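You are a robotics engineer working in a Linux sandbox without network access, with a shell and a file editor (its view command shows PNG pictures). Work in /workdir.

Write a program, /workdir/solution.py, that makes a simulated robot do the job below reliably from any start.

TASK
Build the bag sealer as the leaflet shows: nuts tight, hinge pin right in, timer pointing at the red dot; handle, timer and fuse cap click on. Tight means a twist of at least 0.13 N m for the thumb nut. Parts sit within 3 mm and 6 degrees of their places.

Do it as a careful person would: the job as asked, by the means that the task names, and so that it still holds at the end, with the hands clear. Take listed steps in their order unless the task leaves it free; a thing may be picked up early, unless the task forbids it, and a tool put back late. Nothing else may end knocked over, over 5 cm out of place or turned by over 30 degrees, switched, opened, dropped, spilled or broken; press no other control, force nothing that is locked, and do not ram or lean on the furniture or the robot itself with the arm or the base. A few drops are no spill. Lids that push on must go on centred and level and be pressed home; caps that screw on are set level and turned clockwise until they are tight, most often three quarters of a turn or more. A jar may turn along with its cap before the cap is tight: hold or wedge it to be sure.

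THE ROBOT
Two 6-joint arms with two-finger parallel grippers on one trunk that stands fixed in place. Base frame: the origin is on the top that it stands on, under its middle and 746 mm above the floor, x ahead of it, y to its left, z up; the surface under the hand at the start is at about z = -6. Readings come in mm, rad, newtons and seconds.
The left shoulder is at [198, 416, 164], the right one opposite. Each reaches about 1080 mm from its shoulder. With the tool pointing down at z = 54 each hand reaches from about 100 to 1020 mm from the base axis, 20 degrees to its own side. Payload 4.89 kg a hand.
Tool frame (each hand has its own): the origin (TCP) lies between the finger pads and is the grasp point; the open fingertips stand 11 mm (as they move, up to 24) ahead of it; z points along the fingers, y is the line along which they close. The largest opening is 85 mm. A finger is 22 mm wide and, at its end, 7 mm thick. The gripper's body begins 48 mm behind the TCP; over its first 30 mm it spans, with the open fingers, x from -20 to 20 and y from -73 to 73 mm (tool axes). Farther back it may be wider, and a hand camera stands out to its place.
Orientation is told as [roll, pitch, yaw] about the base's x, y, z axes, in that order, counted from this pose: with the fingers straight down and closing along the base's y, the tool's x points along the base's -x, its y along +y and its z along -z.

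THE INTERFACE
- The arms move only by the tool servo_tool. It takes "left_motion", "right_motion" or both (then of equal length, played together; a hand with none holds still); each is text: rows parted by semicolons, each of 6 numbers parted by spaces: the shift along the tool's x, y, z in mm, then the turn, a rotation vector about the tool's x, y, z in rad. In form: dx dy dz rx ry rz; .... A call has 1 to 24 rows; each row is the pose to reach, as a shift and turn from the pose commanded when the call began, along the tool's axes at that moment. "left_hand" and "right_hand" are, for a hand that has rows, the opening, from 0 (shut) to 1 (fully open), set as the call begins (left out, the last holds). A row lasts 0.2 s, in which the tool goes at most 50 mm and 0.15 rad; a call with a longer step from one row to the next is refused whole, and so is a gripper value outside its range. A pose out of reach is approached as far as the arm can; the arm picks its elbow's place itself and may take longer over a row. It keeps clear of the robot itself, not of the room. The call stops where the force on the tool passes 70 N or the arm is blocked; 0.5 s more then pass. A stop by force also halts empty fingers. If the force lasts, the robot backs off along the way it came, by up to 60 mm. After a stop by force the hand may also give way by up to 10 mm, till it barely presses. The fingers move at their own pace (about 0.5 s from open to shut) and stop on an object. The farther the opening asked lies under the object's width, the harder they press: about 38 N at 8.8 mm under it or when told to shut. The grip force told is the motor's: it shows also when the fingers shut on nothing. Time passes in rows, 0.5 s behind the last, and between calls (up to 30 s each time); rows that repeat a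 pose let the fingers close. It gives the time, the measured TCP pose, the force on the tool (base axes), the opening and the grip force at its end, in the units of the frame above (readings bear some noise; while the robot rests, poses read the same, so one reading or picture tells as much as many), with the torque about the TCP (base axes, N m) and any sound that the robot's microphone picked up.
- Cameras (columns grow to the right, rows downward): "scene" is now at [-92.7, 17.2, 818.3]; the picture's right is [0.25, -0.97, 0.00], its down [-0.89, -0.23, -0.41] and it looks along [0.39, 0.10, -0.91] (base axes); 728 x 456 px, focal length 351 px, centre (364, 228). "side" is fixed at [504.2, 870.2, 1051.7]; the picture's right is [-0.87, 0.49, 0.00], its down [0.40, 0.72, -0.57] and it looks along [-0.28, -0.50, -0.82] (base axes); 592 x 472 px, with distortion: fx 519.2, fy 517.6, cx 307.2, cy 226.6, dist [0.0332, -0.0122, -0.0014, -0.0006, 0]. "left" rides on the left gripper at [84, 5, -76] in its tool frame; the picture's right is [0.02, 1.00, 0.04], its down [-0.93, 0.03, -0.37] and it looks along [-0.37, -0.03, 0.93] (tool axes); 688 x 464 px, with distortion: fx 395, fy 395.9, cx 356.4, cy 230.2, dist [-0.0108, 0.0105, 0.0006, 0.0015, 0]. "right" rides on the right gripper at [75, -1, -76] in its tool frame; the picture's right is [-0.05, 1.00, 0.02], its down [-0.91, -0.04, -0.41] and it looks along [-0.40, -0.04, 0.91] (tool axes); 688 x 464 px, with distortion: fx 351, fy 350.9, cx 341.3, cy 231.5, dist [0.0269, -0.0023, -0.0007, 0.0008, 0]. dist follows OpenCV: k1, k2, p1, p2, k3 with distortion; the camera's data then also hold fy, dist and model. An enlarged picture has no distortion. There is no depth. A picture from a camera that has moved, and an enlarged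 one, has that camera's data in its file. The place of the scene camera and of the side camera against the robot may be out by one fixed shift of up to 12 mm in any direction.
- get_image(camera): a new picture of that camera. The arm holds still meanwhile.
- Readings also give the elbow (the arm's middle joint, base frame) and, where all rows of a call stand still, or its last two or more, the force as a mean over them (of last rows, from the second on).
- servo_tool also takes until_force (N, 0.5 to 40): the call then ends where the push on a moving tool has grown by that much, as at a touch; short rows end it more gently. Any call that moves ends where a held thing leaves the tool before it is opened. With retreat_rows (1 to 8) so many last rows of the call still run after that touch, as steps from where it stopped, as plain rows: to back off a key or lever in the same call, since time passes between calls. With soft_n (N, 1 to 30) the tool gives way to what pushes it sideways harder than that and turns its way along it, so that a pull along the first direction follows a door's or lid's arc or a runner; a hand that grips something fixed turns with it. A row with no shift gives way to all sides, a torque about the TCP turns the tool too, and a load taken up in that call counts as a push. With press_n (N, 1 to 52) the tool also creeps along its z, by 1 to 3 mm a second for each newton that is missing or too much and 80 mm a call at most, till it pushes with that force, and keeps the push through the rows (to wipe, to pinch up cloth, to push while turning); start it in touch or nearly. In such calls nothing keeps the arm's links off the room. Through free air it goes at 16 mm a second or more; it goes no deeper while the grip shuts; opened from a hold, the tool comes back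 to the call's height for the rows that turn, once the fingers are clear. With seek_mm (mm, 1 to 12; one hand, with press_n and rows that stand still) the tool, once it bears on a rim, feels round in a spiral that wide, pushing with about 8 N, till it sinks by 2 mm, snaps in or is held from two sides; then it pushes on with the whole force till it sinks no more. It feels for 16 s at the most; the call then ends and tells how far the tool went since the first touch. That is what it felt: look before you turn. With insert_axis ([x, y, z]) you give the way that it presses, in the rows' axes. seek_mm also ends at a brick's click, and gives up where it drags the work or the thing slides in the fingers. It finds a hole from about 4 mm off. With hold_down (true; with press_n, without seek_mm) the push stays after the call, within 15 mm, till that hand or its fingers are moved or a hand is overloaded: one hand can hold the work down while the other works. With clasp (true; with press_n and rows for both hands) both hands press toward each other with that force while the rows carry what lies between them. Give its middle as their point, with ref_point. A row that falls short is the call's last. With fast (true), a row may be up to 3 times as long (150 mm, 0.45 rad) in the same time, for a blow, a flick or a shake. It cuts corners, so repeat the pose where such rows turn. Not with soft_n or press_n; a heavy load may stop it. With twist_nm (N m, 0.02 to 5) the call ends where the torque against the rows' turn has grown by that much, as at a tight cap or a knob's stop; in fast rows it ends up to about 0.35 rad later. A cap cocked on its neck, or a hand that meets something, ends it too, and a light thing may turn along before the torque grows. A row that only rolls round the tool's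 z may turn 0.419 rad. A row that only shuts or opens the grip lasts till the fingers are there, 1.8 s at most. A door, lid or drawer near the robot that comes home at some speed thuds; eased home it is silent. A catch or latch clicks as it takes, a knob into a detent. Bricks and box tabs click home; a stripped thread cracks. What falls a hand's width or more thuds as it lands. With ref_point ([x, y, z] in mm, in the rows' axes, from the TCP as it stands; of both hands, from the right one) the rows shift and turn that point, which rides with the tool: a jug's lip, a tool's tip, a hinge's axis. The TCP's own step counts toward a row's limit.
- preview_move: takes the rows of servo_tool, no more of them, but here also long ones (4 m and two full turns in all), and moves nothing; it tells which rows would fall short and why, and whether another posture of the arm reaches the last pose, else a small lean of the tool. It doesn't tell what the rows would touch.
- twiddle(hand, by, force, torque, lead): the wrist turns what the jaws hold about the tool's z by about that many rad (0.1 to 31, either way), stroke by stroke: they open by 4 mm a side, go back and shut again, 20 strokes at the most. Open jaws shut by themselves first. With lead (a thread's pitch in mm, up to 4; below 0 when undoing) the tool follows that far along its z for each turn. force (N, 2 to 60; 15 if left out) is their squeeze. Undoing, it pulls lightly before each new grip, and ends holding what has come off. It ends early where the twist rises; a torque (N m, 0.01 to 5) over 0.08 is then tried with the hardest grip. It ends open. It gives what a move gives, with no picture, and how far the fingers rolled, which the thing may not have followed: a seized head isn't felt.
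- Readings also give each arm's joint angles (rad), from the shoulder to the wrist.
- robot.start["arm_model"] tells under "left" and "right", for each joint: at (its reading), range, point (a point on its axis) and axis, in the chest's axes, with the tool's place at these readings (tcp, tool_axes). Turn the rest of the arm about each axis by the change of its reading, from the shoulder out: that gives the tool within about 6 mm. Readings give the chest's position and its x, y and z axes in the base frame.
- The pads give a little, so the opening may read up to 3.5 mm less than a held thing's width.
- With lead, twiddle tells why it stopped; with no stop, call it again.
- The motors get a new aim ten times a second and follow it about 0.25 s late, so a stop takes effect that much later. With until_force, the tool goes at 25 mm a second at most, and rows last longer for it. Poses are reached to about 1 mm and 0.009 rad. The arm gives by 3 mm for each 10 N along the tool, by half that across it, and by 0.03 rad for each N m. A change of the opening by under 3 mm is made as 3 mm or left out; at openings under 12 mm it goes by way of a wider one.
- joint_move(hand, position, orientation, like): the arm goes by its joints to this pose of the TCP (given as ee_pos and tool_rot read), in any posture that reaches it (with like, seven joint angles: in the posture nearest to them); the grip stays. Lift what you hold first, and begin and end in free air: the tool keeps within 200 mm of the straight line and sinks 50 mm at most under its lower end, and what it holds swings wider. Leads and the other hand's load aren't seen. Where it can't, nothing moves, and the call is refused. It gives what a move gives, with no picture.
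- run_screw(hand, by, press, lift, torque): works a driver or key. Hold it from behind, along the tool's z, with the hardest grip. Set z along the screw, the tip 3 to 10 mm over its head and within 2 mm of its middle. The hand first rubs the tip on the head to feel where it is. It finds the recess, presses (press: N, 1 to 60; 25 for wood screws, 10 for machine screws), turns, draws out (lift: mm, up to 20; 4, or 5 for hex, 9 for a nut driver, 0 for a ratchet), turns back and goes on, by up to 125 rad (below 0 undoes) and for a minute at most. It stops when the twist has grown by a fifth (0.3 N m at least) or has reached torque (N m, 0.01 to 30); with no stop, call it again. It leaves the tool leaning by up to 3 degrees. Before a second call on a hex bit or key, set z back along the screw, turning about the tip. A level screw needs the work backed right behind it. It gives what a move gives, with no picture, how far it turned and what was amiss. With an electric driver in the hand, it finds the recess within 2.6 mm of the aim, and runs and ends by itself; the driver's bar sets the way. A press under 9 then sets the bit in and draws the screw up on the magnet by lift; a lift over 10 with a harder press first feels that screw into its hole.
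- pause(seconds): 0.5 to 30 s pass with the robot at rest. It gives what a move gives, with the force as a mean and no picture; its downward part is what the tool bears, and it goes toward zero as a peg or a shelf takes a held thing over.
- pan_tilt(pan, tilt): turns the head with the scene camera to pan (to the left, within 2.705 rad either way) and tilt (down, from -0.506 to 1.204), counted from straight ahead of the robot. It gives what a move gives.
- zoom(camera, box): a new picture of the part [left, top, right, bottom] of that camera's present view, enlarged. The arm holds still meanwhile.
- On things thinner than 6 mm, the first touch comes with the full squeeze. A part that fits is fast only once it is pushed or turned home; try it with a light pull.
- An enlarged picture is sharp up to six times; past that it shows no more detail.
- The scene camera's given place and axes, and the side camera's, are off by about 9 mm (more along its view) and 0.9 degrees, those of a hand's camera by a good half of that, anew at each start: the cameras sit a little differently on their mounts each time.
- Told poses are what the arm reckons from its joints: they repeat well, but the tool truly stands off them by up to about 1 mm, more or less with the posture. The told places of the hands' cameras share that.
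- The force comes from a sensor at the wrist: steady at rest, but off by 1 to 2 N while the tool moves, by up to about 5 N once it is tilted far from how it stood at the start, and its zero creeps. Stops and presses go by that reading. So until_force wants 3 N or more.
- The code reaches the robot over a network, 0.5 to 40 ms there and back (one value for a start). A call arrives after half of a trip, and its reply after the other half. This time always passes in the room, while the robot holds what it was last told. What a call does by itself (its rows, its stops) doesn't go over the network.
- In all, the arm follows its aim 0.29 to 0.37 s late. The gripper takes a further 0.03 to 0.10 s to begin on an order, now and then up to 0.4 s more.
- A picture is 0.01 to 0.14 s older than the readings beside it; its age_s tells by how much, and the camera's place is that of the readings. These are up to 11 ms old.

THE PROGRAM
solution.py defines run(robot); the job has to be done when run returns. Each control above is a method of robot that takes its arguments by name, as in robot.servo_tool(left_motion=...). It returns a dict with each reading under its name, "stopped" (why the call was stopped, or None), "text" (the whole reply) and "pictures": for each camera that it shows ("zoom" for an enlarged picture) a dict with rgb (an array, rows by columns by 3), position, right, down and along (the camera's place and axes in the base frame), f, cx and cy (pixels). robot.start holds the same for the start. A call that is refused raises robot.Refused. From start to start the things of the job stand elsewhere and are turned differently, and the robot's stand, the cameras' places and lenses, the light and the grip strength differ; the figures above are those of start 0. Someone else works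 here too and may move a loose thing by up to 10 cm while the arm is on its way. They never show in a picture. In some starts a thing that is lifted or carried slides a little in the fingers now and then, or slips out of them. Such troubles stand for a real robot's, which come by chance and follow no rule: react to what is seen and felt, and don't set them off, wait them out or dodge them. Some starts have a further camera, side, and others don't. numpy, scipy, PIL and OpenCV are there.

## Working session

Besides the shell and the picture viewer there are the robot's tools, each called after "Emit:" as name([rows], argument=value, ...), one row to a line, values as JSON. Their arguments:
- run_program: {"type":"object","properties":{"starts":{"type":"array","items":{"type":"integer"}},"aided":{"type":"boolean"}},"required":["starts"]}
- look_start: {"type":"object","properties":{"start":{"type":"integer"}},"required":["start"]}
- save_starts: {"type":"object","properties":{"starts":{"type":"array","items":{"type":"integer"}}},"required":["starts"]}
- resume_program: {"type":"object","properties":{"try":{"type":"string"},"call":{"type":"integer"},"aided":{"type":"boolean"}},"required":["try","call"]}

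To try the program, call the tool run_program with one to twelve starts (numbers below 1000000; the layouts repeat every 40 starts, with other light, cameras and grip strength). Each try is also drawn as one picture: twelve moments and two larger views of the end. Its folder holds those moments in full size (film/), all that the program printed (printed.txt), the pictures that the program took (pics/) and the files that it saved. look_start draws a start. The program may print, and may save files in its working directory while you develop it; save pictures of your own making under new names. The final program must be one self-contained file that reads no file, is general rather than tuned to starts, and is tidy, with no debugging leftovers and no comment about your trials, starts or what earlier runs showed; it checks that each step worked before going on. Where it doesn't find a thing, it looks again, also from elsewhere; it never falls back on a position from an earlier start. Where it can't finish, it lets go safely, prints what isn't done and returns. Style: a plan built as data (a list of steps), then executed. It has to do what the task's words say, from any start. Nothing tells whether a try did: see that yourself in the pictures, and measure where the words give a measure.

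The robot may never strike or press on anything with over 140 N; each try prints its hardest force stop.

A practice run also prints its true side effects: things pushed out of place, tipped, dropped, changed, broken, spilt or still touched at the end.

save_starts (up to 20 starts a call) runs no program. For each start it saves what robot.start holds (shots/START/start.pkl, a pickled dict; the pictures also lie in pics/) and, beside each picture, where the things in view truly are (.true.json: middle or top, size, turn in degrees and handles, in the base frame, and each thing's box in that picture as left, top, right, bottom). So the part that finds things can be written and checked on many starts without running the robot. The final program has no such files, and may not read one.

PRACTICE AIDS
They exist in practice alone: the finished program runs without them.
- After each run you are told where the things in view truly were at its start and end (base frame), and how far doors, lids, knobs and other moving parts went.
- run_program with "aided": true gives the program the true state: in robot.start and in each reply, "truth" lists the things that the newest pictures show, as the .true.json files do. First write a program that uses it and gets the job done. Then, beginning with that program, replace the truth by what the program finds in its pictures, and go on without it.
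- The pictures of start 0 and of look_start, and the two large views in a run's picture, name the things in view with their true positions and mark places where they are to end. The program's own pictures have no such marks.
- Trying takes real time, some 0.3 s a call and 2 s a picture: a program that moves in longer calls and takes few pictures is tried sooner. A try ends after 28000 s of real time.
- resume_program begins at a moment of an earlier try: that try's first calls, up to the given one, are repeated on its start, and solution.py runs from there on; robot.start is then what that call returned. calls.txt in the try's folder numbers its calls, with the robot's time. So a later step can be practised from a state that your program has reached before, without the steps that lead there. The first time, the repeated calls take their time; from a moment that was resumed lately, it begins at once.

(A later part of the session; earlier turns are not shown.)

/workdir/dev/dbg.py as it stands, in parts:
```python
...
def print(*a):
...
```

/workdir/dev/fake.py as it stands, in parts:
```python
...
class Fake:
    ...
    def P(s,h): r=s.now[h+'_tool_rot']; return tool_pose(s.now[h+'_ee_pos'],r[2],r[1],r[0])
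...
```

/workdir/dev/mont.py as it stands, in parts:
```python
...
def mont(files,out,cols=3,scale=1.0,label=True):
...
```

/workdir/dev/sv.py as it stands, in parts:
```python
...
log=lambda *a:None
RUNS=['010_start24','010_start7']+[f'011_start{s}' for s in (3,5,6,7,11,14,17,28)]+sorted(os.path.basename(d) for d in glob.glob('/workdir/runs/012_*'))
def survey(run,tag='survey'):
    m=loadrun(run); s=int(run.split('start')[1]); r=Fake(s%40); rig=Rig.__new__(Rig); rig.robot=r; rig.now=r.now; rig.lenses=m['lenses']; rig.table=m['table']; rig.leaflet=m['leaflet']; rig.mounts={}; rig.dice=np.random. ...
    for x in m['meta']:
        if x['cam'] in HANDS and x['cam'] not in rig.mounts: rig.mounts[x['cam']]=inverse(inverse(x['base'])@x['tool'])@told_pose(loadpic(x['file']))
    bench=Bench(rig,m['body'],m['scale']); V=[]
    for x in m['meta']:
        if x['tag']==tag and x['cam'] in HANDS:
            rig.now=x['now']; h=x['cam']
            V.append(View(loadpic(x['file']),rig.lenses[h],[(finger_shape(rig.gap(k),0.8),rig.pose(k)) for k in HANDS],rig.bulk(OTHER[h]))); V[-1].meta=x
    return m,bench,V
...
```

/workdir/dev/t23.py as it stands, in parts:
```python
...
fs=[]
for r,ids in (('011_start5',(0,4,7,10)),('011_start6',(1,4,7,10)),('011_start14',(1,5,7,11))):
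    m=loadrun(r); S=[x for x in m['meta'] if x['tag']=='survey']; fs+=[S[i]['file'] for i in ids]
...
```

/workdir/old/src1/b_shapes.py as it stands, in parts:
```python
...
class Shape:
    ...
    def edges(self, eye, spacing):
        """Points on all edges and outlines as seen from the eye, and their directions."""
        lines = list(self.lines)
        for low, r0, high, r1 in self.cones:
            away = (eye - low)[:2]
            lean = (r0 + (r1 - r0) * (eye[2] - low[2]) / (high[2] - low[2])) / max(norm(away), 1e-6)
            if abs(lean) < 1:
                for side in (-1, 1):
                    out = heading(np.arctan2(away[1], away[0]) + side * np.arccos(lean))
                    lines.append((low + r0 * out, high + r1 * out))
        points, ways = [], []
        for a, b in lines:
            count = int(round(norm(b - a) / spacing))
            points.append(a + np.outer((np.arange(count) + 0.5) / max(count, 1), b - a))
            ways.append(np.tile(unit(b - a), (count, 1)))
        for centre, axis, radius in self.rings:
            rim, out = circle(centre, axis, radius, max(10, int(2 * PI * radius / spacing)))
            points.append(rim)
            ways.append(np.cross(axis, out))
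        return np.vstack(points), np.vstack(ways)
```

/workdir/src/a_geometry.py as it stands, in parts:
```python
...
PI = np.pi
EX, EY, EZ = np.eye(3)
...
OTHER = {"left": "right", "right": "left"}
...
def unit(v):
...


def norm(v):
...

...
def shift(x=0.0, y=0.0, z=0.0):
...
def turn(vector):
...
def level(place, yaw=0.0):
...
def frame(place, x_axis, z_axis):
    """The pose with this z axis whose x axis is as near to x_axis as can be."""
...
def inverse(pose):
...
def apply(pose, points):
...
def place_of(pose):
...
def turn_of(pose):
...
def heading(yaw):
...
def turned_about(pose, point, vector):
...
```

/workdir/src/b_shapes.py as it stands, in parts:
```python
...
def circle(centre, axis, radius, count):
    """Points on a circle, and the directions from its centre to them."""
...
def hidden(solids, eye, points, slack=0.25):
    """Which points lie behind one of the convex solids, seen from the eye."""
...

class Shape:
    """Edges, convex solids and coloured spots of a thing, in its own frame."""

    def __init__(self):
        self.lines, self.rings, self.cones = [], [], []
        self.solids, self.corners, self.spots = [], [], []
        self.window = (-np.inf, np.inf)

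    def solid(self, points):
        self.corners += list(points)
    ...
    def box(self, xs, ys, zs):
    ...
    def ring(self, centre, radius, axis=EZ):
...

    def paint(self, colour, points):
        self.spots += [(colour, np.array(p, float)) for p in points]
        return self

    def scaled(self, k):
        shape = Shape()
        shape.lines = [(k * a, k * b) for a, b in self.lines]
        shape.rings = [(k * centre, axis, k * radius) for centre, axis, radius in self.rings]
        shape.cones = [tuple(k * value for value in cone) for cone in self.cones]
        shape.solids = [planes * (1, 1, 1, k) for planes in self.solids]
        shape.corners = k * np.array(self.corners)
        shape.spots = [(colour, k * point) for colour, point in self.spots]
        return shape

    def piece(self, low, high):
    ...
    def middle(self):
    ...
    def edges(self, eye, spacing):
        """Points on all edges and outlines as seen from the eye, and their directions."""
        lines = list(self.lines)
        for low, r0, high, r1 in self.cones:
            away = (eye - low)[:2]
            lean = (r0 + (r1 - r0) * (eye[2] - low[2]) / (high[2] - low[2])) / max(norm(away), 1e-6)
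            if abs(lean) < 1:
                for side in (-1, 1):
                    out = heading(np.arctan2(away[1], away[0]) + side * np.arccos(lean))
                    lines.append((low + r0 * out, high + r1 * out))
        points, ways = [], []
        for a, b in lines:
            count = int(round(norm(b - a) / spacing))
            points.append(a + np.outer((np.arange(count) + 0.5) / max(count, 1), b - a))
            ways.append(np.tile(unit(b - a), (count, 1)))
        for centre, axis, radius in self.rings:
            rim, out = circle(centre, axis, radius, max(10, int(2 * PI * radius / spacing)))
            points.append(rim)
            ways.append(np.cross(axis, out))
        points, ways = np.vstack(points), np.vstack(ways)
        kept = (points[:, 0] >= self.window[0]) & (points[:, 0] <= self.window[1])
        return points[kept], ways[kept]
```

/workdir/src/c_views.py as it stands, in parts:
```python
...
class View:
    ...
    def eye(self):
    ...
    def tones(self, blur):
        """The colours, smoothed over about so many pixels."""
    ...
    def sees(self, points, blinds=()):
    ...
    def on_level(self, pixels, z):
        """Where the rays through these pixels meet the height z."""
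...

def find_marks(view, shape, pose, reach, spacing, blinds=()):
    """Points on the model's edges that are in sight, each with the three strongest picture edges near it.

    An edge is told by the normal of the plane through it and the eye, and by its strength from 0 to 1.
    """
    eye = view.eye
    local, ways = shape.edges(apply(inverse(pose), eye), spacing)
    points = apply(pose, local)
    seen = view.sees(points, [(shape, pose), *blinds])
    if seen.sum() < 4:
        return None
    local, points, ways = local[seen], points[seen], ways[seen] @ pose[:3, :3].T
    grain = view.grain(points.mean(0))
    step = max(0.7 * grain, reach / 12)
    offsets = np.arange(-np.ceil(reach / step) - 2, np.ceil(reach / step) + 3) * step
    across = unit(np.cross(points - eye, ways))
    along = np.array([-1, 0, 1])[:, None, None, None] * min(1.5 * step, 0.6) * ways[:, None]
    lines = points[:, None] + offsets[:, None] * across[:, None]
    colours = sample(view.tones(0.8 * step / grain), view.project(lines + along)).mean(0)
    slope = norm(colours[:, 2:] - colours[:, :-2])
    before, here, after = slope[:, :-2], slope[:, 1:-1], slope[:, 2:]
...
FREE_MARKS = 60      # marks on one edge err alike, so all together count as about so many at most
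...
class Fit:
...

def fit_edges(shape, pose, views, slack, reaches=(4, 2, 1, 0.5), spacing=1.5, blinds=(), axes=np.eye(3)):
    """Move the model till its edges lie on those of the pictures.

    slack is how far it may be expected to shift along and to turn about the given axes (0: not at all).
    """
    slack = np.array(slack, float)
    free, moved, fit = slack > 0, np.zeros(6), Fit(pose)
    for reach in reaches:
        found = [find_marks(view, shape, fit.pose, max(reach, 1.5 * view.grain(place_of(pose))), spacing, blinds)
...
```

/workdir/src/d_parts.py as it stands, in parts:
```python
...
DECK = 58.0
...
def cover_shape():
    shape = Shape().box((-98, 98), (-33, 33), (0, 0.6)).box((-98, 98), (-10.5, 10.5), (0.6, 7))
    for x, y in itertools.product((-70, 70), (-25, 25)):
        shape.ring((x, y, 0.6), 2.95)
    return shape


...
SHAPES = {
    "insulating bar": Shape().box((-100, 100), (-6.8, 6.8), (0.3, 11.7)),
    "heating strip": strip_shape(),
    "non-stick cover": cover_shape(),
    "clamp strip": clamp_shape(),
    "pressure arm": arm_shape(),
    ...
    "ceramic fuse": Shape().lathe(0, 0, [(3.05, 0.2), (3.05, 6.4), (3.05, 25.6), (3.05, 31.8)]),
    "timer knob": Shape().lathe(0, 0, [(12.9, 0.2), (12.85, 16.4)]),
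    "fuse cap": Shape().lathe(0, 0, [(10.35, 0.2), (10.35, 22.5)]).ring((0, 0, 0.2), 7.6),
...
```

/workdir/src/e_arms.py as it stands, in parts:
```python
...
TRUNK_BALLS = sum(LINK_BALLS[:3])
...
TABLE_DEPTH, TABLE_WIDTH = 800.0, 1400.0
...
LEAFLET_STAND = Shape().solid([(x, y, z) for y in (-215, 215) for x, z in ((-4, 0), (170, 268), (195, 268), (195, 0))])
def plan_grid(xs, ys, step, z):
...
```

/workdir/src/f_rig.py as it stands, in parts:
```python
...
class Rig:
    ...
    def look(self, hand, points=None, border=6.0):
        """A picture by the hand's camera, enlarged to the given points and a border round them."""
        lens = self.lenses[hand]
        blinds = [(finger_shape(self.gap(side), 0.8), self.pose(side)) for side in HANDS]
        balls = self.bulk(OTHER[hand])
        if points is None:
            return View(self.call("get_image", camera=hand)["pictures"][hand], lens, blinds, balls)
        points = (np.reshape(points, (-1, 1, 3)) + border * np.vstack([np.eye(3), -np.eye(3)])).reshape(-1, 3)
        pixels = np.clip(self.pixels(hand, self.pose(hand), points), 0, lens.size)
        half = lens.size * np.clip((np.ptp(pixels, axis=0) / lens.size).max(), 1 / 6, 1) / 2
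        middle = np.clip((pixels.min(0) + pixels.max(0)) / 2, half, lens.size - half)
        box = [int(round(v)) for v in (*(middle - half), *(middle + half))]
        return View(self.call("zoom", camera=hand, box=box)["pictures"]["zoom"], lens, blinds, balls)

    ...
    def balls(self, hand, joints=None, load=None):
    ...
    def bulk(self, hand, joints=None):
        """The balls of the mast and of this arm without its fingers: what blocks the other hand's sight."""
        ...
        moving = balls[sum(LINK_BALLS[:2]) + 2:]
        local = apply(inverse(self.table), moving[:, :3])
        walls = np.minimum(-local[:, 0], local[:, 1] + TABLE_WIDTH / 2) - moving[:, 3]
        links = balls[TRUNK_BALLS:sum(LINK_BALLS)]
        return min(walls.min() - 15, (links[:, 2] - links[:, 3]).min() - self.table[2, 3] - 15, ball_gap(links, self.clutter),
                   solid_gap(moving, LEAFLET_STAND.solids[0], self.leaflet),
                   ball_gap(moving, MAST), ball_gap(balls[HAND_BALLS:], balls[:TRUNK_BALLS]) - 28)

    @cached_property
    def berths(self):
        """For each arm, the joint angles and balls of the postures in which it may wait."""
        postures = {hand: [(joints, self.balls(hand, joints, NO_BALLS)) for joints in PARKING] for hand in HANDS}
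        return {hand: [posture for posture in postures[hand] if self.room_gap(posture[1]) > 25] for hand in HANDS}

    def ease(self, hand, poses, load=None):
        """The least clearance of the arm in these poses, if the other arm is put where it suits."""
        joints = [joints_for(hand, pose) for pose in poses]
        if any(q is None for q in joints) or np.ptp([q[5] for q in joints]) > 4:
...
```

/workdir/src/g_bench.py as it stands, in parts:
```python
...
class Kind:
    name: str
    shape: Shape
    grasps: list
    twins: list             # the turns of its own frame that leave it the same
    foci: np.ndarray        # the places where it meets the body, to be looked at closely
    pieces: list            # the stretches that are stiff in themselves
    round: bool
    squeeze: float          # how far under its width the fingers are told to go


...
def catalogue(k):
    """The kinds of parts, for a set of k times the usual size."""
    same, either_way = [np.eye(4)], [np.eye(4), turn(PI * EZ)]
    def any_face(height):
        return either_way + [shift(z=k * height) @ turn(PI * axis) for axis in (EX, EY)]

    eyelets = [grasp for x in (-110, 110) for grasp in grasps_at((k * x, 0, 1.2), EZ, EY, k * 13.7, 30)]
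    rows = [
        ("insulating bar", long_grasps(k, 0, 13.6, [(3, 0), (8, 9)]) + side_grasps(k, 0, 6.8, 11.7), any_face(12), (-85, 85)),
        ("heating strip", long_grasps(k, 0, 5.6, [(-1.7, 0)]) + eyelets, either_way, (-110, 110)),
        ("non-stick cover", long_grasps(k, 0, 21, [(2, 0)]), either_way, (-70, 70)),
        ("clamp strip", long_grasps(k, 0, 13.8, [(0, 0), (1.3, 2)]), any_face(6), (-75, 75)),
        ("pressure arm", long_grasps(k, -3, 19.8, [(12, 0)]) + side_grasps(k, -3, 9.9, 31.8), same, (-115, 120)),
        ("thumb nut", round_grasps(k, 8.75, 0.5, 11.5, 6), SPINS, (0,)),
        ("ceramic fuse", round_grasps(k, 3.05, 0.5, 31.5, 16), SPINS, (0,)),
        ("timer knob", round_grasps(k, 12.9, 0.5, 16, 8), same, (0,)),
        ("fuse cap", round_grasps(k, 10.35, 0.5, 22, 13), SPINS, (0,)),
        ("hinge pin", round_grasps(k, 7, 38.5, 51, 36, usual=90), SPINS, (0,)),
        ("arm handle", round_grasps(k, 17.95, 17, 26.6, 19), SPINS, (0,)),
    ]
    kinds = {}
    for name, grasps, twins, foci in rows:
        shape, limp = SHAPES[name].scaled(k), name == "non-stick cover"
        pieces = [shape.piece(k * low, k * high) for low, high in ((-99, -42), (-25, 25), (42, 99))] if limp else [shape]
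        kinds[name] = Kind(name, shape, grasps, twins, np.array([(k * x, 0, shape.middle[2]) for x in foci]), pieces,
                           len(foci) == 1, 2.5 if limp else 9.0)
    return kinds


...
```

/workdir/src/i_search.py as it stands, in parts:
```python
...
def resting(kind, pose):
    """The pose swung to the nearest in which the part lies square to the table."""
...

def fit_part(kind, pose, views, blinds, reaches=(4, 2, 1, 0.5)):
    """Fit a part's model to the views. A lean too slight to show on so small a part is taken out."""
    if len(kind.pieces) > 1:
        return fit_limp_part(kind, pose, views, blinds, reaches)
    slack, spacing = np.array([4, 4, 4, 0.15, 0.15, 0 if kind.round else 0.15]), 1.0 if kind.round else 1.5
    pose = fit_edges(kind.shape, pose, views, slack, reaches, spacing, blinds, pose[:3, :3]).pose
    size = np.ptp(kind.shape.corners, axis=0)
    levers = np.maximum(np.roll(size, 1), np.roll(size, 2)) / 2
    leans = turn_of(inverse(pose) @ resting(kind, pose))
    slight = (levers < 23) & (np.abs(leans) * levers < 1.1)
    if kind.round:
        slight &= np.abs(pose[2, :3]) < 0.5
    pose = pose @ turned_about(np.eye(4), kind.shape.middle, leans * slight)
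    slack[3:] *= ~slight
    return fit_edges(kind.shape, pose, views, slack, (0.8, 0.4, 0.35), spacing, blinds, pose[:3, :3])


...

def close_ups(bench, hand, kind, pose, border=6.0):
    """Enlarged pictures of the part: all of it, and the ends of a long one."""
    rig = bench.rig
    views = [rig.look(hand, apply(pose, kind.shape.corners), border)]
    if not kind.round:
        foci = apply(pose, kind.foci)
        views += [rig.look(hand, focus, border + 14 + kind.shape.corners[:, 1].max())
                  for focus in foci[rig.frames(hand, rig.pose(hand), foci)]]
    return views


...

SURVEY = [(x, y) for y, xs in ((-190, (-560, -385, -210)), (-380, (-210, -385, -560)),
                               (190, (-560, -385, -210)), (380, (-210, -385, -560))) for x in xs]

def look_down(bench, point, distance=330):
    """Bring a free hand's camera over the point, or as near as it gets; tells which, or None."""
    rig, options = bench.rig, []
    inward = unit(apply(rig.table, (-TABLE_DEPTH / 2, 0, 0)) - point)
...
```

View /tmp/m.png

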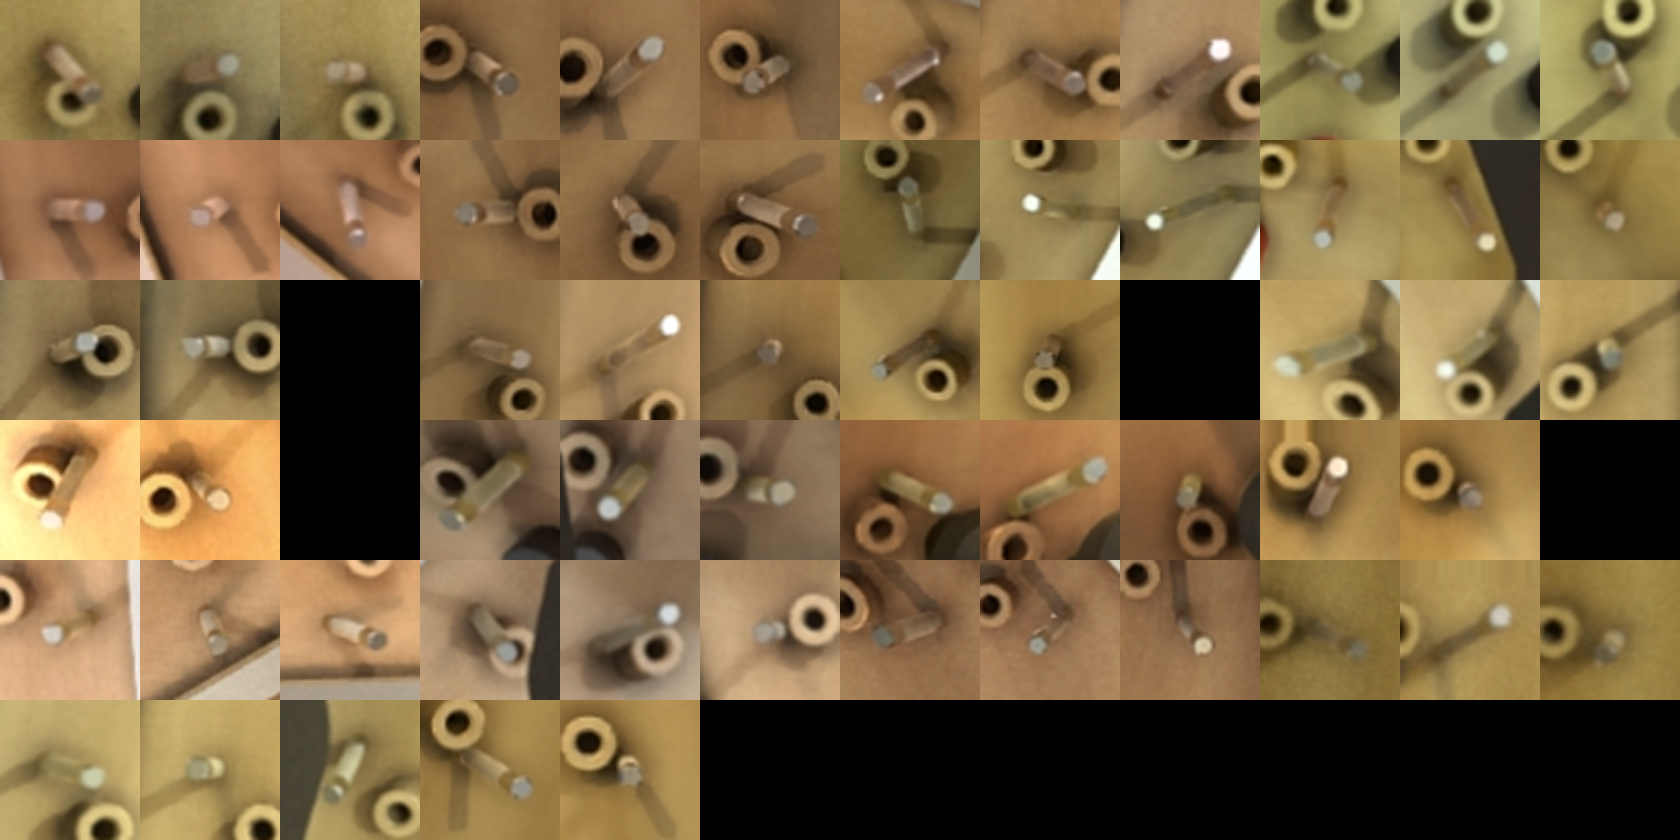

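```bash
cd /workdir; python3 - <<'E'
p='src/b_shapes.py'; s=open(p).read()
s=s.replace('"""Edges, convex solids and coloured spots of a thing, in its own frame."""','"""Edges and convex solids of a thing, in its own frame."""')
s=s.replace('''    def __init__(self):
        self.lines, self.rings, self.cones = [], [], []
        self.solids, self.corners, self.spots = [], [], []
        self.window = (-np.inf, np.inf)
''','''    def __init__(self, limp=False):
        self.lines, self.rings, self.cones = [], [], []
        self.solids, self.corners, self.limp = [], [], limp
''')
a=s.index("    def paint("); b=s.index("    @cached_property\n    def middle")
s=s[:a]+'''    def scaled(self, k):
        shape = Shape(self.limp)
        shape.lines = [(k * a, k * b) for a, b in self.lines]
        shape.rings = [(k * centre, axis, k * radius) for centre, axis, radius in self.rings]
        shape.cones = [tuple(k * value for value in cone) for cone in self.cones]
        shape.solids = [planes * (1, 1, 1, k) for planes in self.solids]
        shape.corners = k * np.array(self.corners)
        return shape

'''+s[b:]
s=s.replace('''        points, ways = np.vstack(points), np.vstack(ways)
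        kept = (points[:, 0] >= self.window[0]) & (points[:, 0] <= self.window[1])
        return points[kept], ways[kept]''','''        return np.vstack(points), np.vstack(ways)''')
s=s.replace('''class Shape:''','''def sagged(points, sag):
    """The points of a limp part that hangs down by sag at 67 mm to both sides of its middle."""
    x = points[:, 0]
    reach = np.maximum(np.abs(x) - 8, 0) / 59
    return points - np.c_[np.sign(x) * 0.01 * sag ** 2 * reach ** 2, 0 * x, sag * reach ** 1.5]


class Shape:''')
open(p,'w').write(s)

p='src/c_views.py'; s=open(p).read()
s=s.replace("def find_marks(view, shape, pose, reach, spacing, blinds=()):","def find_marks(view, shape, fit, reach, spacing, blinds):")
s=s.replace('''    eye = view.eye
    local, ways = shape.edges(apply(inverse(pose), eye), spacing)
    points = apply(pose, local)
    seen = view.sees(points, [(shape, pose), *blinds])
    if seen.sum() < 4:
        return None
    local, points, ways = local[seen], points[seen], ways[seen] @ pose[:3, :3].T
''','''    eye, own_eye = view.eye, apply(inverse(fit.pose), view.eye)
    local, ways = shape.edges(own_eye, spacing)
    points = apply(fit.pose, sagged(local, fit.sag))
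    seen = view.sees(points, blinds) & ~hidden(shape.solids, own_eye, local)
    if seen.sum() < 4:
        return None
    local, points = local[seen], points[seen]
    ways = unit(apply(fit.pose, sagged(local + ways[seen], fit.sag)) - points)
''')
a=s.index("def fit_edges(")
s=s[:a]+'''def fit_edges(shape, pose, views, slack, reaches=(4, 2, 1, 0.5), spacing=1.5, blinds=(), axes=np.eye(3), sag=0.0):
    """Move the model till its edges lie on those of the pictures.

    slack is how far it may be expected to shift along and to turn about the given axes (0: not at all).
    """
    slack = np.r_[slack, 4.0 * shape.limp]
    free, moved, fit = slack > 0, np.zeros(7), Fit(pose, sag=sag)
    for reach in reaches:
        found = [find_marks(view, shape, fit, max(reach, 1.5 * view.grain(place_of(pose))), spacing, blinds) for view in views]
        found = [marks for marks in found if marks]
        if not found:
            return Fit(pose)
        local, normals, strength, eyes, grain = (np.concatenate(column) for column in zip(*found))
        droop = (normals @ fit.pose[:3, 2] * (sagged(local, 1.0) - local)[:, 2:])[..., None]
        for width in (0.7, 0.5, 0.35, 0.25, 0.25):
            points, pivot = apply(fit.pose, sagged(local, fit.sag)), apply(fit.pose, shape.middle)
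            miss = np.einsum("nkj,nj->nk", normals, points - eyes)
            sigma = np.maximum(width * reach, 0.6 * grain)
            belief = strength * np.exp(-0.5 * (miss / sigma) ** 2)
            belief /= belief.sum(1, keepdims=True) + 0.15
            weights = (belief / (1 + belief.sum() / FREE_MARKS) / (2 * sigma) ** 2).ravel()
            rows = np.c_[normals @ axes, np.cross((points - pivot)[:, None], normals) @ axes, droop].reshape(-1, 7)[:, free]
            step = np.zeros(7)
            step[free] = -np.linalg.solve((rows.T * weights) @ rows + np.diag(slack[free] ** -2),
                                          (rows.T * weights) @ miss.ravel() + moved[free] / slack[free] ** 2)
            moved += step
            fit.pose = shift(*axes @ step[:3]) @ turned_about(fit.pose, pivot, axes @ step[3:6])
            fit.sag += step[6]
        support = (strength * np.exp(-0.5 * (miss / np.maximum(sigma, 0.3)) ** 2)).max(1)
        fit.score, fit.count = float(support.mean()), len(support)
    return fit


def merit(fit):
    """How well the pictures bear a fit out; of two that are borne out alike, the one that explains more is better."""
    return fit.score * fit.count ** 0.3


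def best_fit(fits):
    return max(fits, key=merit)
'''
open(p,'w').write(s)

p='src/d_parts.py'; s=open(p).read()
s=s.replace("shape = Shape().box((-98, 98), (-33, 33)","shape = Shape(limp=True).box((-98, 98), (-33, 33)")
s=s.replace("[(12.9, 0.2), (12.85, 16.4)]),","[(12.9, 0.2), (12.85, 16.4)]).ring((0, 0, 0.2), 3.4),")
open(p,'w').write(s)

p='src/g_bench.py'; s=open(p).read()
s=s.replace("    pieces: list            # the stretches that are stiff in themselves\n","")
a=s.index("        shape, limp = SHAPES"); b=s.index("    return kinds")
s=s[:a]+'''        shape = SHAPES[name].scaled(k)
        kinds[name] = Kind(name, shape, grasps, twins, np.array([(k * x, 0, shape.middle[2]) for x in foci]),
                           len(foci) == 1, 2.5 if shape.limp else 9.0)
'''+s[b:]
open(p,'w').write(s)

p='src/i_search.py'; s=open(p).read()
a=s.index("def fit_part("); b=s.index("def close_ups(")
s=s[:a]+'''def fit_part(kind, pose, views, blinds, reaches=(4, 2, 1, 0.5), sag=0.0):
    """Fit a part's model to the views. A lean too slight to show on so small a part is taken out."""
    slack, spacing = np.array([4, 4, 4, 0.15, 0.15, 0 if kind.round else 0.15]), 1.0 if kind.round else 1.5
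    fit = fit_edges(kind.shape, pose, views, slack, reaches, spacing, blinds, pose[:3, :3], sag)
    size = np.ptp(kind.shape.corners, axis=0)
    levers = np.maximum(np.roll(size, 1), np.roll(size, 2)) / 2
    leans = turn_of(inverse(fit.pose) @ resting(kind, fit.pose))
    slight = (levers < 23) & (np.abs(leans) * levers < 1.1)
    if kind.round:
        slight &= np.abs(fit.pose[2, :3]) < 0.5
    pose = fit.pose @ turned_about(np.eye(4), kind.shape.middle, leans * slight)
    slack[3:] *= ~slight
    return fit_edges(kind.shape, pose, views, slack, (0.8, 0.4, 0.35), spacing, blinds, pose[:3, :3], fit.sag)


'''+s[b:]
a=s.index("SURVEY = [")
look_down=s[s.index("def look_down("):]
open('src/i_measure.py','w').write(s[:a].rstrip()+"\n")
open(p,'w').write('''# ---------------------------------------------------------------- searching for loose parts

GREY, WHITE, DARK, BLUE, RED, YELLOW, EDGY = range(7)
CELL = 2.0
SEARCHED = ((-TABLE_DEPTH + 10, -20), (-TABLE_WIDTH / 2 + 10, TABLE_WIDTH / 2 - 10))
SUPPORTS = (0, 8, 16)       # the table, a board on it, the rails on a board
SURVEY = [(x, y) for y, xs in ((-170, (-560, -385, -210)), (-380, (-210, -385, -560)),
                               (170, (-560, -385, -210)), (380, (-210, -385, -560))) for x in xs]


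def tints(view):
    """How grey, white, dark, blue, red, yellow and edgy each pixel is, from 0 to 1, against the wood around it."""
    def ramp(value, low, high):
        return np.clip((value - low) / (high - low), 0, 1)

    def around(image, low, high):
        return low + cv2.medianBlur(np.uint8(255 * ramp(image, low, high)), 81) * np.float32((high - low) / 255)

    colours = np.log(view.tones(0.7) + 8)
    light, red, yellow = colours.mean(2), colours[..., 0] - colours[..., 1], colours[..., 1] - colours[..., 2]
    warm, lighter = red + yellow, light - around(light, 2, 6)
    wood, blue = around(warm, 0.33, 2), ramp(warm, -0.05, -0.25)
    grey = ramp(warm / wood, 0.8, 0.5) * (1 - blue)
    slope = np.sqrt(sum(norm(change) ** 2 for change in np.gradient(colours, axis=(0, 1))))
    return np.dstack([grey, grey * ramp(lighter, 0, 0.3), grey * ramp(lighter, 0.25, -0.15), blue, ramp(red, 0.55, 0.75),
                      ramp(yellow - red - around(yellow - red, -0.5, 1.5), 0.1, 0.4), ramp(slope, 0.03, 0.09)])


def spots(xs, ys):
    return np.array(list(itertools.product(np.ravel(xs), np.ravel(ys))), float)


def hoop(*radii):
    return np.vstack([circle(0, EZ, radius, 10)[0][:, :2] for radius in radii])


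def oblong_look(tint, half_length, beside):
    stretches = np.linspace(-half_length + 5, half_length - 5, 18).reshape(3, 6)
    return ([(tint, True, spots(xs, 0)) for xs in stretches] + [(tint, False, spots(stretches[:, ::2], (-beside, beside))),
            (tint, False, spots((-half_length - 7, half_length + 7), (0, beside)))])


def blob_look(tint, within, beyond):
    return [(tint, True, hoop(within / 2)), (tint, True, hoop(within)), (tint, False, hoop(beyond))]


ALONG = np.linspace(-85, 85, 8)
BAR_LOOK = oblong_look(WHITE, 93, 14)
# For each kind, its looks from above: at what height, how many turns to try, and where tints are there or wanting.
LOOKS = {
    "pressure arm": [(25, 120, oblong_look(BLUE, 134, 28))],
    "non-stick cover": [(3, 180, [(EDGY, True, spots(ALONG, y)) for y in (-31.7, (-10, 10), 31.7)]
                         + [(EDGY, True, spots(x, (-26, -18, 0, 18, 26))) for x in (-94, 94)]
                         + [(EDGY, True, spots((-69, -65, 65, 69), (-24, 24))), (EDGY, False, spots(ALONG[2:6], (-23, 0, 23))),
                            (GREY, False, spots(ALONG[2:6], (-25, -12, 0, 12, 25)))])],
    "clamp strip": [(7, 120, BAR_LOOK)],
    "insulating bar": [(11, 120, BAR_LOOK)],
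    "heating strip": [(1, 240, oblong_look(GREY, 98, 8)[:4] + [(YELLOW, True, hoop(4.5) + (x, 0)) for x in (-105.5, 105.5)])],
    "arm handle": [(25, 1, blob_look(DARK, 13, 27))],
    "fuse cap": [(15, 1, blob_look(RED, 7, 22))],
    "timer knob": [(15, 1, blob_look(WHITE, 9.5, 21))],
    "hinge pin": [(7, 24, [(YELLOW, True, hoop(4) + (18, 0)), (GREY, True, spots(np.arange(-22, 8, 4), 0)),
                           (YELLOW, False, hoop(14) + (18, 0)), (GREY, False, spots((-36, -42, -48), 0))])],
    "thumb nut": [(7, 1, blob_look(DARK, 6.5, 15))],
    "ceramic fuse": [(31, 1, blob_look(GREY, 1.6, 7)), (3, 24, oblong_look(GREY, 16, 8))],
}


class Chart:
    """The tints of several pictures, laid together on a plan of the table or of the body's top."""

    def __init__(self, bench, views, on_body=False):
        self.table, self.layers, self.plans = bench.rig.table, [], {}
        self.supports = (DECK * bench.scale + 4,) if on_body else SUPPORTS
        self.grid = plan_grid(*SEARCHED, CELL, 0)
        for view in views:
            pixels = plan_grid((1.5, view.size[1]), (1.5, view.size[0]), 4, 0)[..., 1::-1]
            points = view.on_level(pixels, bench.height + 3)
            seen = view.sees(points, [(LEAFLET_STAND, bench.rig.leaflet)])
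            seen &= view.sees(points, [(bench.shape, bench.body)]) != on_body
            seen = cv2.resize(ndimage.binary_erosion(seen).astype(np.float32), tuple(view.size))[..., None]
            self.layers.append((view, np.dstack([seen * tints(view), seen]).astype(np.float32)))

    def plan(self, height):
        """The mean tints of the pictures, for things at this height."""
        if height not in self.plans:
            total = 0
            for view, layer in self.layers:
                pixels = view.size * spots((0.3, 0.7), (0.3, 0.7))
                local = apply(inverse(self.table), view.on_level(pixels, self.table[2, 3] + height))
                warp = cv2.getPerspectiveTransform(np.float32(pixels), np.float32((local - self.grid[0, 0])[:, 1::-1] / CELL))
                total = total + np.dstack([cv2.warpPerspective(half, warp, self.grid.shape[1::-1]) for half in np.dsplit(layer, 2)])
            self.plans[height] = np.moveaxis(total[..., :-1] / (total[..., -1:] + 0.05), 2, 0).copy()
        return self.plans[height]

    def matches(self, height, yaw, look):
        """The cells in which the plan has this look, and how clearly."""
        plan, cells, product = self.plan(height), None, 1.0
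        for tint, wanted, points in look:
            steps = np.rint(points @ turn(yaw * EZ)[:2, :2].T / CELL).astype(int)
            if cells is None:
                cells = np.argwhere(sum(np.roll(plan[tint], -step, (0, 1)) for step in steps) > 0.3 * len(steps))
            rows, columns = np.clip(cells[:, None] + steps, 0, np.array(plan.shape[1:]) - 1).T
            share = plan[tint, rows, columns].mean(0)
            product = product * (0.04 + 0.96 * (share if wanted else (1 - share) ** 2))
            cells, product = cells[product > 0.3 ** len(look)], product[product > 0.3 ** len(look)]
        return cells, product ** (1 / len(look))

    def hints(self, name):
        """Where parts of this kind may lie, the likeliest first: level poses on their support."""
        found = [np.zeros((0, 5))]
        for (height, turns, look), support in itertools.product(LOOKS[name], self.supports):
            for yaw in np.arange(turns if turns < 100 else turns / 2) * 2 * PI / turns:
                cells, scores = self.matches(support + height, yaw, look)
                found.append(np.c_[scores, self.grid[tuple(cells.T)] + support * EZ, np.full(len(cells), yaw)])
        found = np.vstack(found)
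        while len(found):
            score, *place, yaw = found[found[:, 0].argmax()]
            away = found[:, 1:4] - place
            reach = max(SHAPES[name].radius * 0.7, 12)
            found = found[(np.abs(away @ heading(yaw)) > reach) | (np.abs(away @ heading(yaw + PI / 2)) > 12)]
            yield score, self.table @ level(place, yaw)


'''+look_down)
p='src/f_rig.py'; s=open(p).read()
s=s.replace("        balls = self.bulk(OTHER[hand])\n","        balls = np.vstack([self.bulk(OTHER[hand]), self.balls(hand)[:TRUNK_BALLS]])\n")
open(p,'w').write(s)
E
sed -i 's/rig.bulk(OTHER\[h\]))); V/np.vstack([rig.bulk(OTHER[h]),rig.balls(h)[:TRUNK_BALLS]]))); V/' dev/sv.py
cd dev; cat > t27.py <<'E'
exec(open('sv.py').read())
for run in RUNS[int(sys.argv[1])::2]:
    m,bench,V=survey(run); t0=time.time(); ch=Chart(bench,V); out=[]
    for n in LOOKS:
        T={round(t['centre'][0]/5)*1000+round(t['centre'][1]/5):np.array(t['centre']) for t in m['all'] if t['name']==n or {n,t['name']}=={'clamp strip','insulating bar'}}
        H=list(itertools.islice(ch.hints(n),12)); good=[]; bad=[0]
        for c in T.values(): good.append(max([s for s,p in H if norm(p[:2,3]-c[:2])<10],default=0))
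        bad+=[s for s,p in H if not any(norm(p[:2,3]-c[:2])<max(24,SHAPES[n].radius*1.1) for c in T.values())]
        out.append(f"{min(good,default=0)*100:3.0f}/{max(bad)*100:2.0f}"+('*' if min(good,default=0)<=max(bad) else ' '))
    print(run[9:].rjust(3),*out,round(time.time()-t0,1))
E
echo "    arm     cover   clamp   bar     strip   handle  cap     knob    pin     nut     fuse"; python3 t27.py 0 > /tmp/a.txt & python3 t27.py 1; wait; cat /tmp/a.txt
```

```text
    arm     cover   clamp   bar     strip   handle  cap     knob    pin     nut     fuse
  7  99/ 0   89/59   96/67   96/66   82/43   97/75   98/ 0   92/75   99/90   89/79    0/97* 17.6
  5  99/35   82/65   96/ 0   96/ 0   88/37   98/80   97/ 0   95/74   99/90   97/79   94/99* 17.3
  7  99/ 0   87/58   95/62   96/66   81/50   95/78   99/ 0   93/86   99/89   87/78    0/97* 18.2
 14  96/38   70/58   94/89   94/89   96/43   99/80   99/ 0   94/85   97/94   97/73   95/98* 17.9
 28  92/ 0   74/61   94/49   94/49   85/ 0   99/60   98/ 0   95/77   98/88   89/69   92/99* 12.5
121  98/89   67/65   93/89   92/88   85/52   98/81   99/ 0   96/80   99/86   96/83   98/99* 22.6
128  97/80   63/59   87/75   92/79   87/36   97/82   81/59   95/84   99/88   92/73    0/98* 16.9
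132  97/36   85/60   91/55   91/55   75/34   99/74   95/80   93/72   96/67   83/74   92/99* 16.1
138  99/40   81/60   82/92*  82/93*  98/39   98/78   97/82   96/75   99/86   93/73   95/99* 14.7
145  88/54   68/63   94/57   93/55   80/40   98/70   99/59   93/74   98/86   91/80    0/97* 19.6
159  95/ 0   79/60   96/83   95/83   95/38   97/81   98/ 0   96/81   99/96   90/74   97/99* 13.2
 24  98/49   82/60   75/81*  76/82*  92/35   97/82   99/ 0   87/72   99/89   95/73    0/99* 15.7
  3  99/ 0   80/60   89/51   89/51   96/31   96/78   98/ 0   93/75   99/93   95/78    0/97* 14.3
  6  92/55   59/59   85/63   87/65   91/31   90/68   99/ 0   87/87*  96/93   93/84    0/99* 14.6
 11  98/34   81/61   97/96   98/96   77/46   98/86   90/85   92/88   99/87   94/78    0/99* 17.8
 17  99/88   78/60   96/89   97/89   91/36   99/77   98/37   94/85   99/83   81/74    0/99* 16.8
120   0/ 0*  79/67   97/58   97/58   96/46   95/69   97/ 0   96/78   98/87   85/71    0/99* 17.7
122  98/63   74/60   91/96*  91/96*  87/36   63/65*  99/65   83/83   96/85   76/75   94/97* 14.5
130  99/36   74/67   98/62   98/62   92/48   95/70   96/83   96/81   99/83   90/70   96/99* 17.7
133  99/38   65/62   88/97*  87/97*  84/51   91/74   99/84   94/86   99/84   86/71    0/97* 19.5
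139  99/38   58/63*  95/66   96/68   77/34   96/81   99/ 0   92/77   96/87   84/78   91/99* 17.7
148  99/ 0   83/61   91/ 0   92/ 0   82/32   99/60   98/ 0   96/75   99/87   86/73    0/97* 13.7
```

```bash
cd /workdir/dev; cat > t28.py <<'E'
exec(open('sv.py').read())
ims=[]
for run in ('012_start139','012_start122','012_start120','011_start6'):
    m,bench,V=survey(run); ch=Chart(bench,V); P=ch.plan(19)
    seen=Chart(bench,[]); seen.layers=[(v,np.repeat(l[...,-1:],8,2)) for v,l in ch.layers]; S=seen.plan(19)[0]
    ims.append(np.uint8(255*np.clip(np.dstack([P[GREY]+.3*(1-S),P[EDGY],P[DARK]+P[YELLOW]]),0,1))[::-1,::-1])
mont(ims,'/tmp/m.png',2,1.3)
E
python3 t28.py
```

```text
(no output)
```

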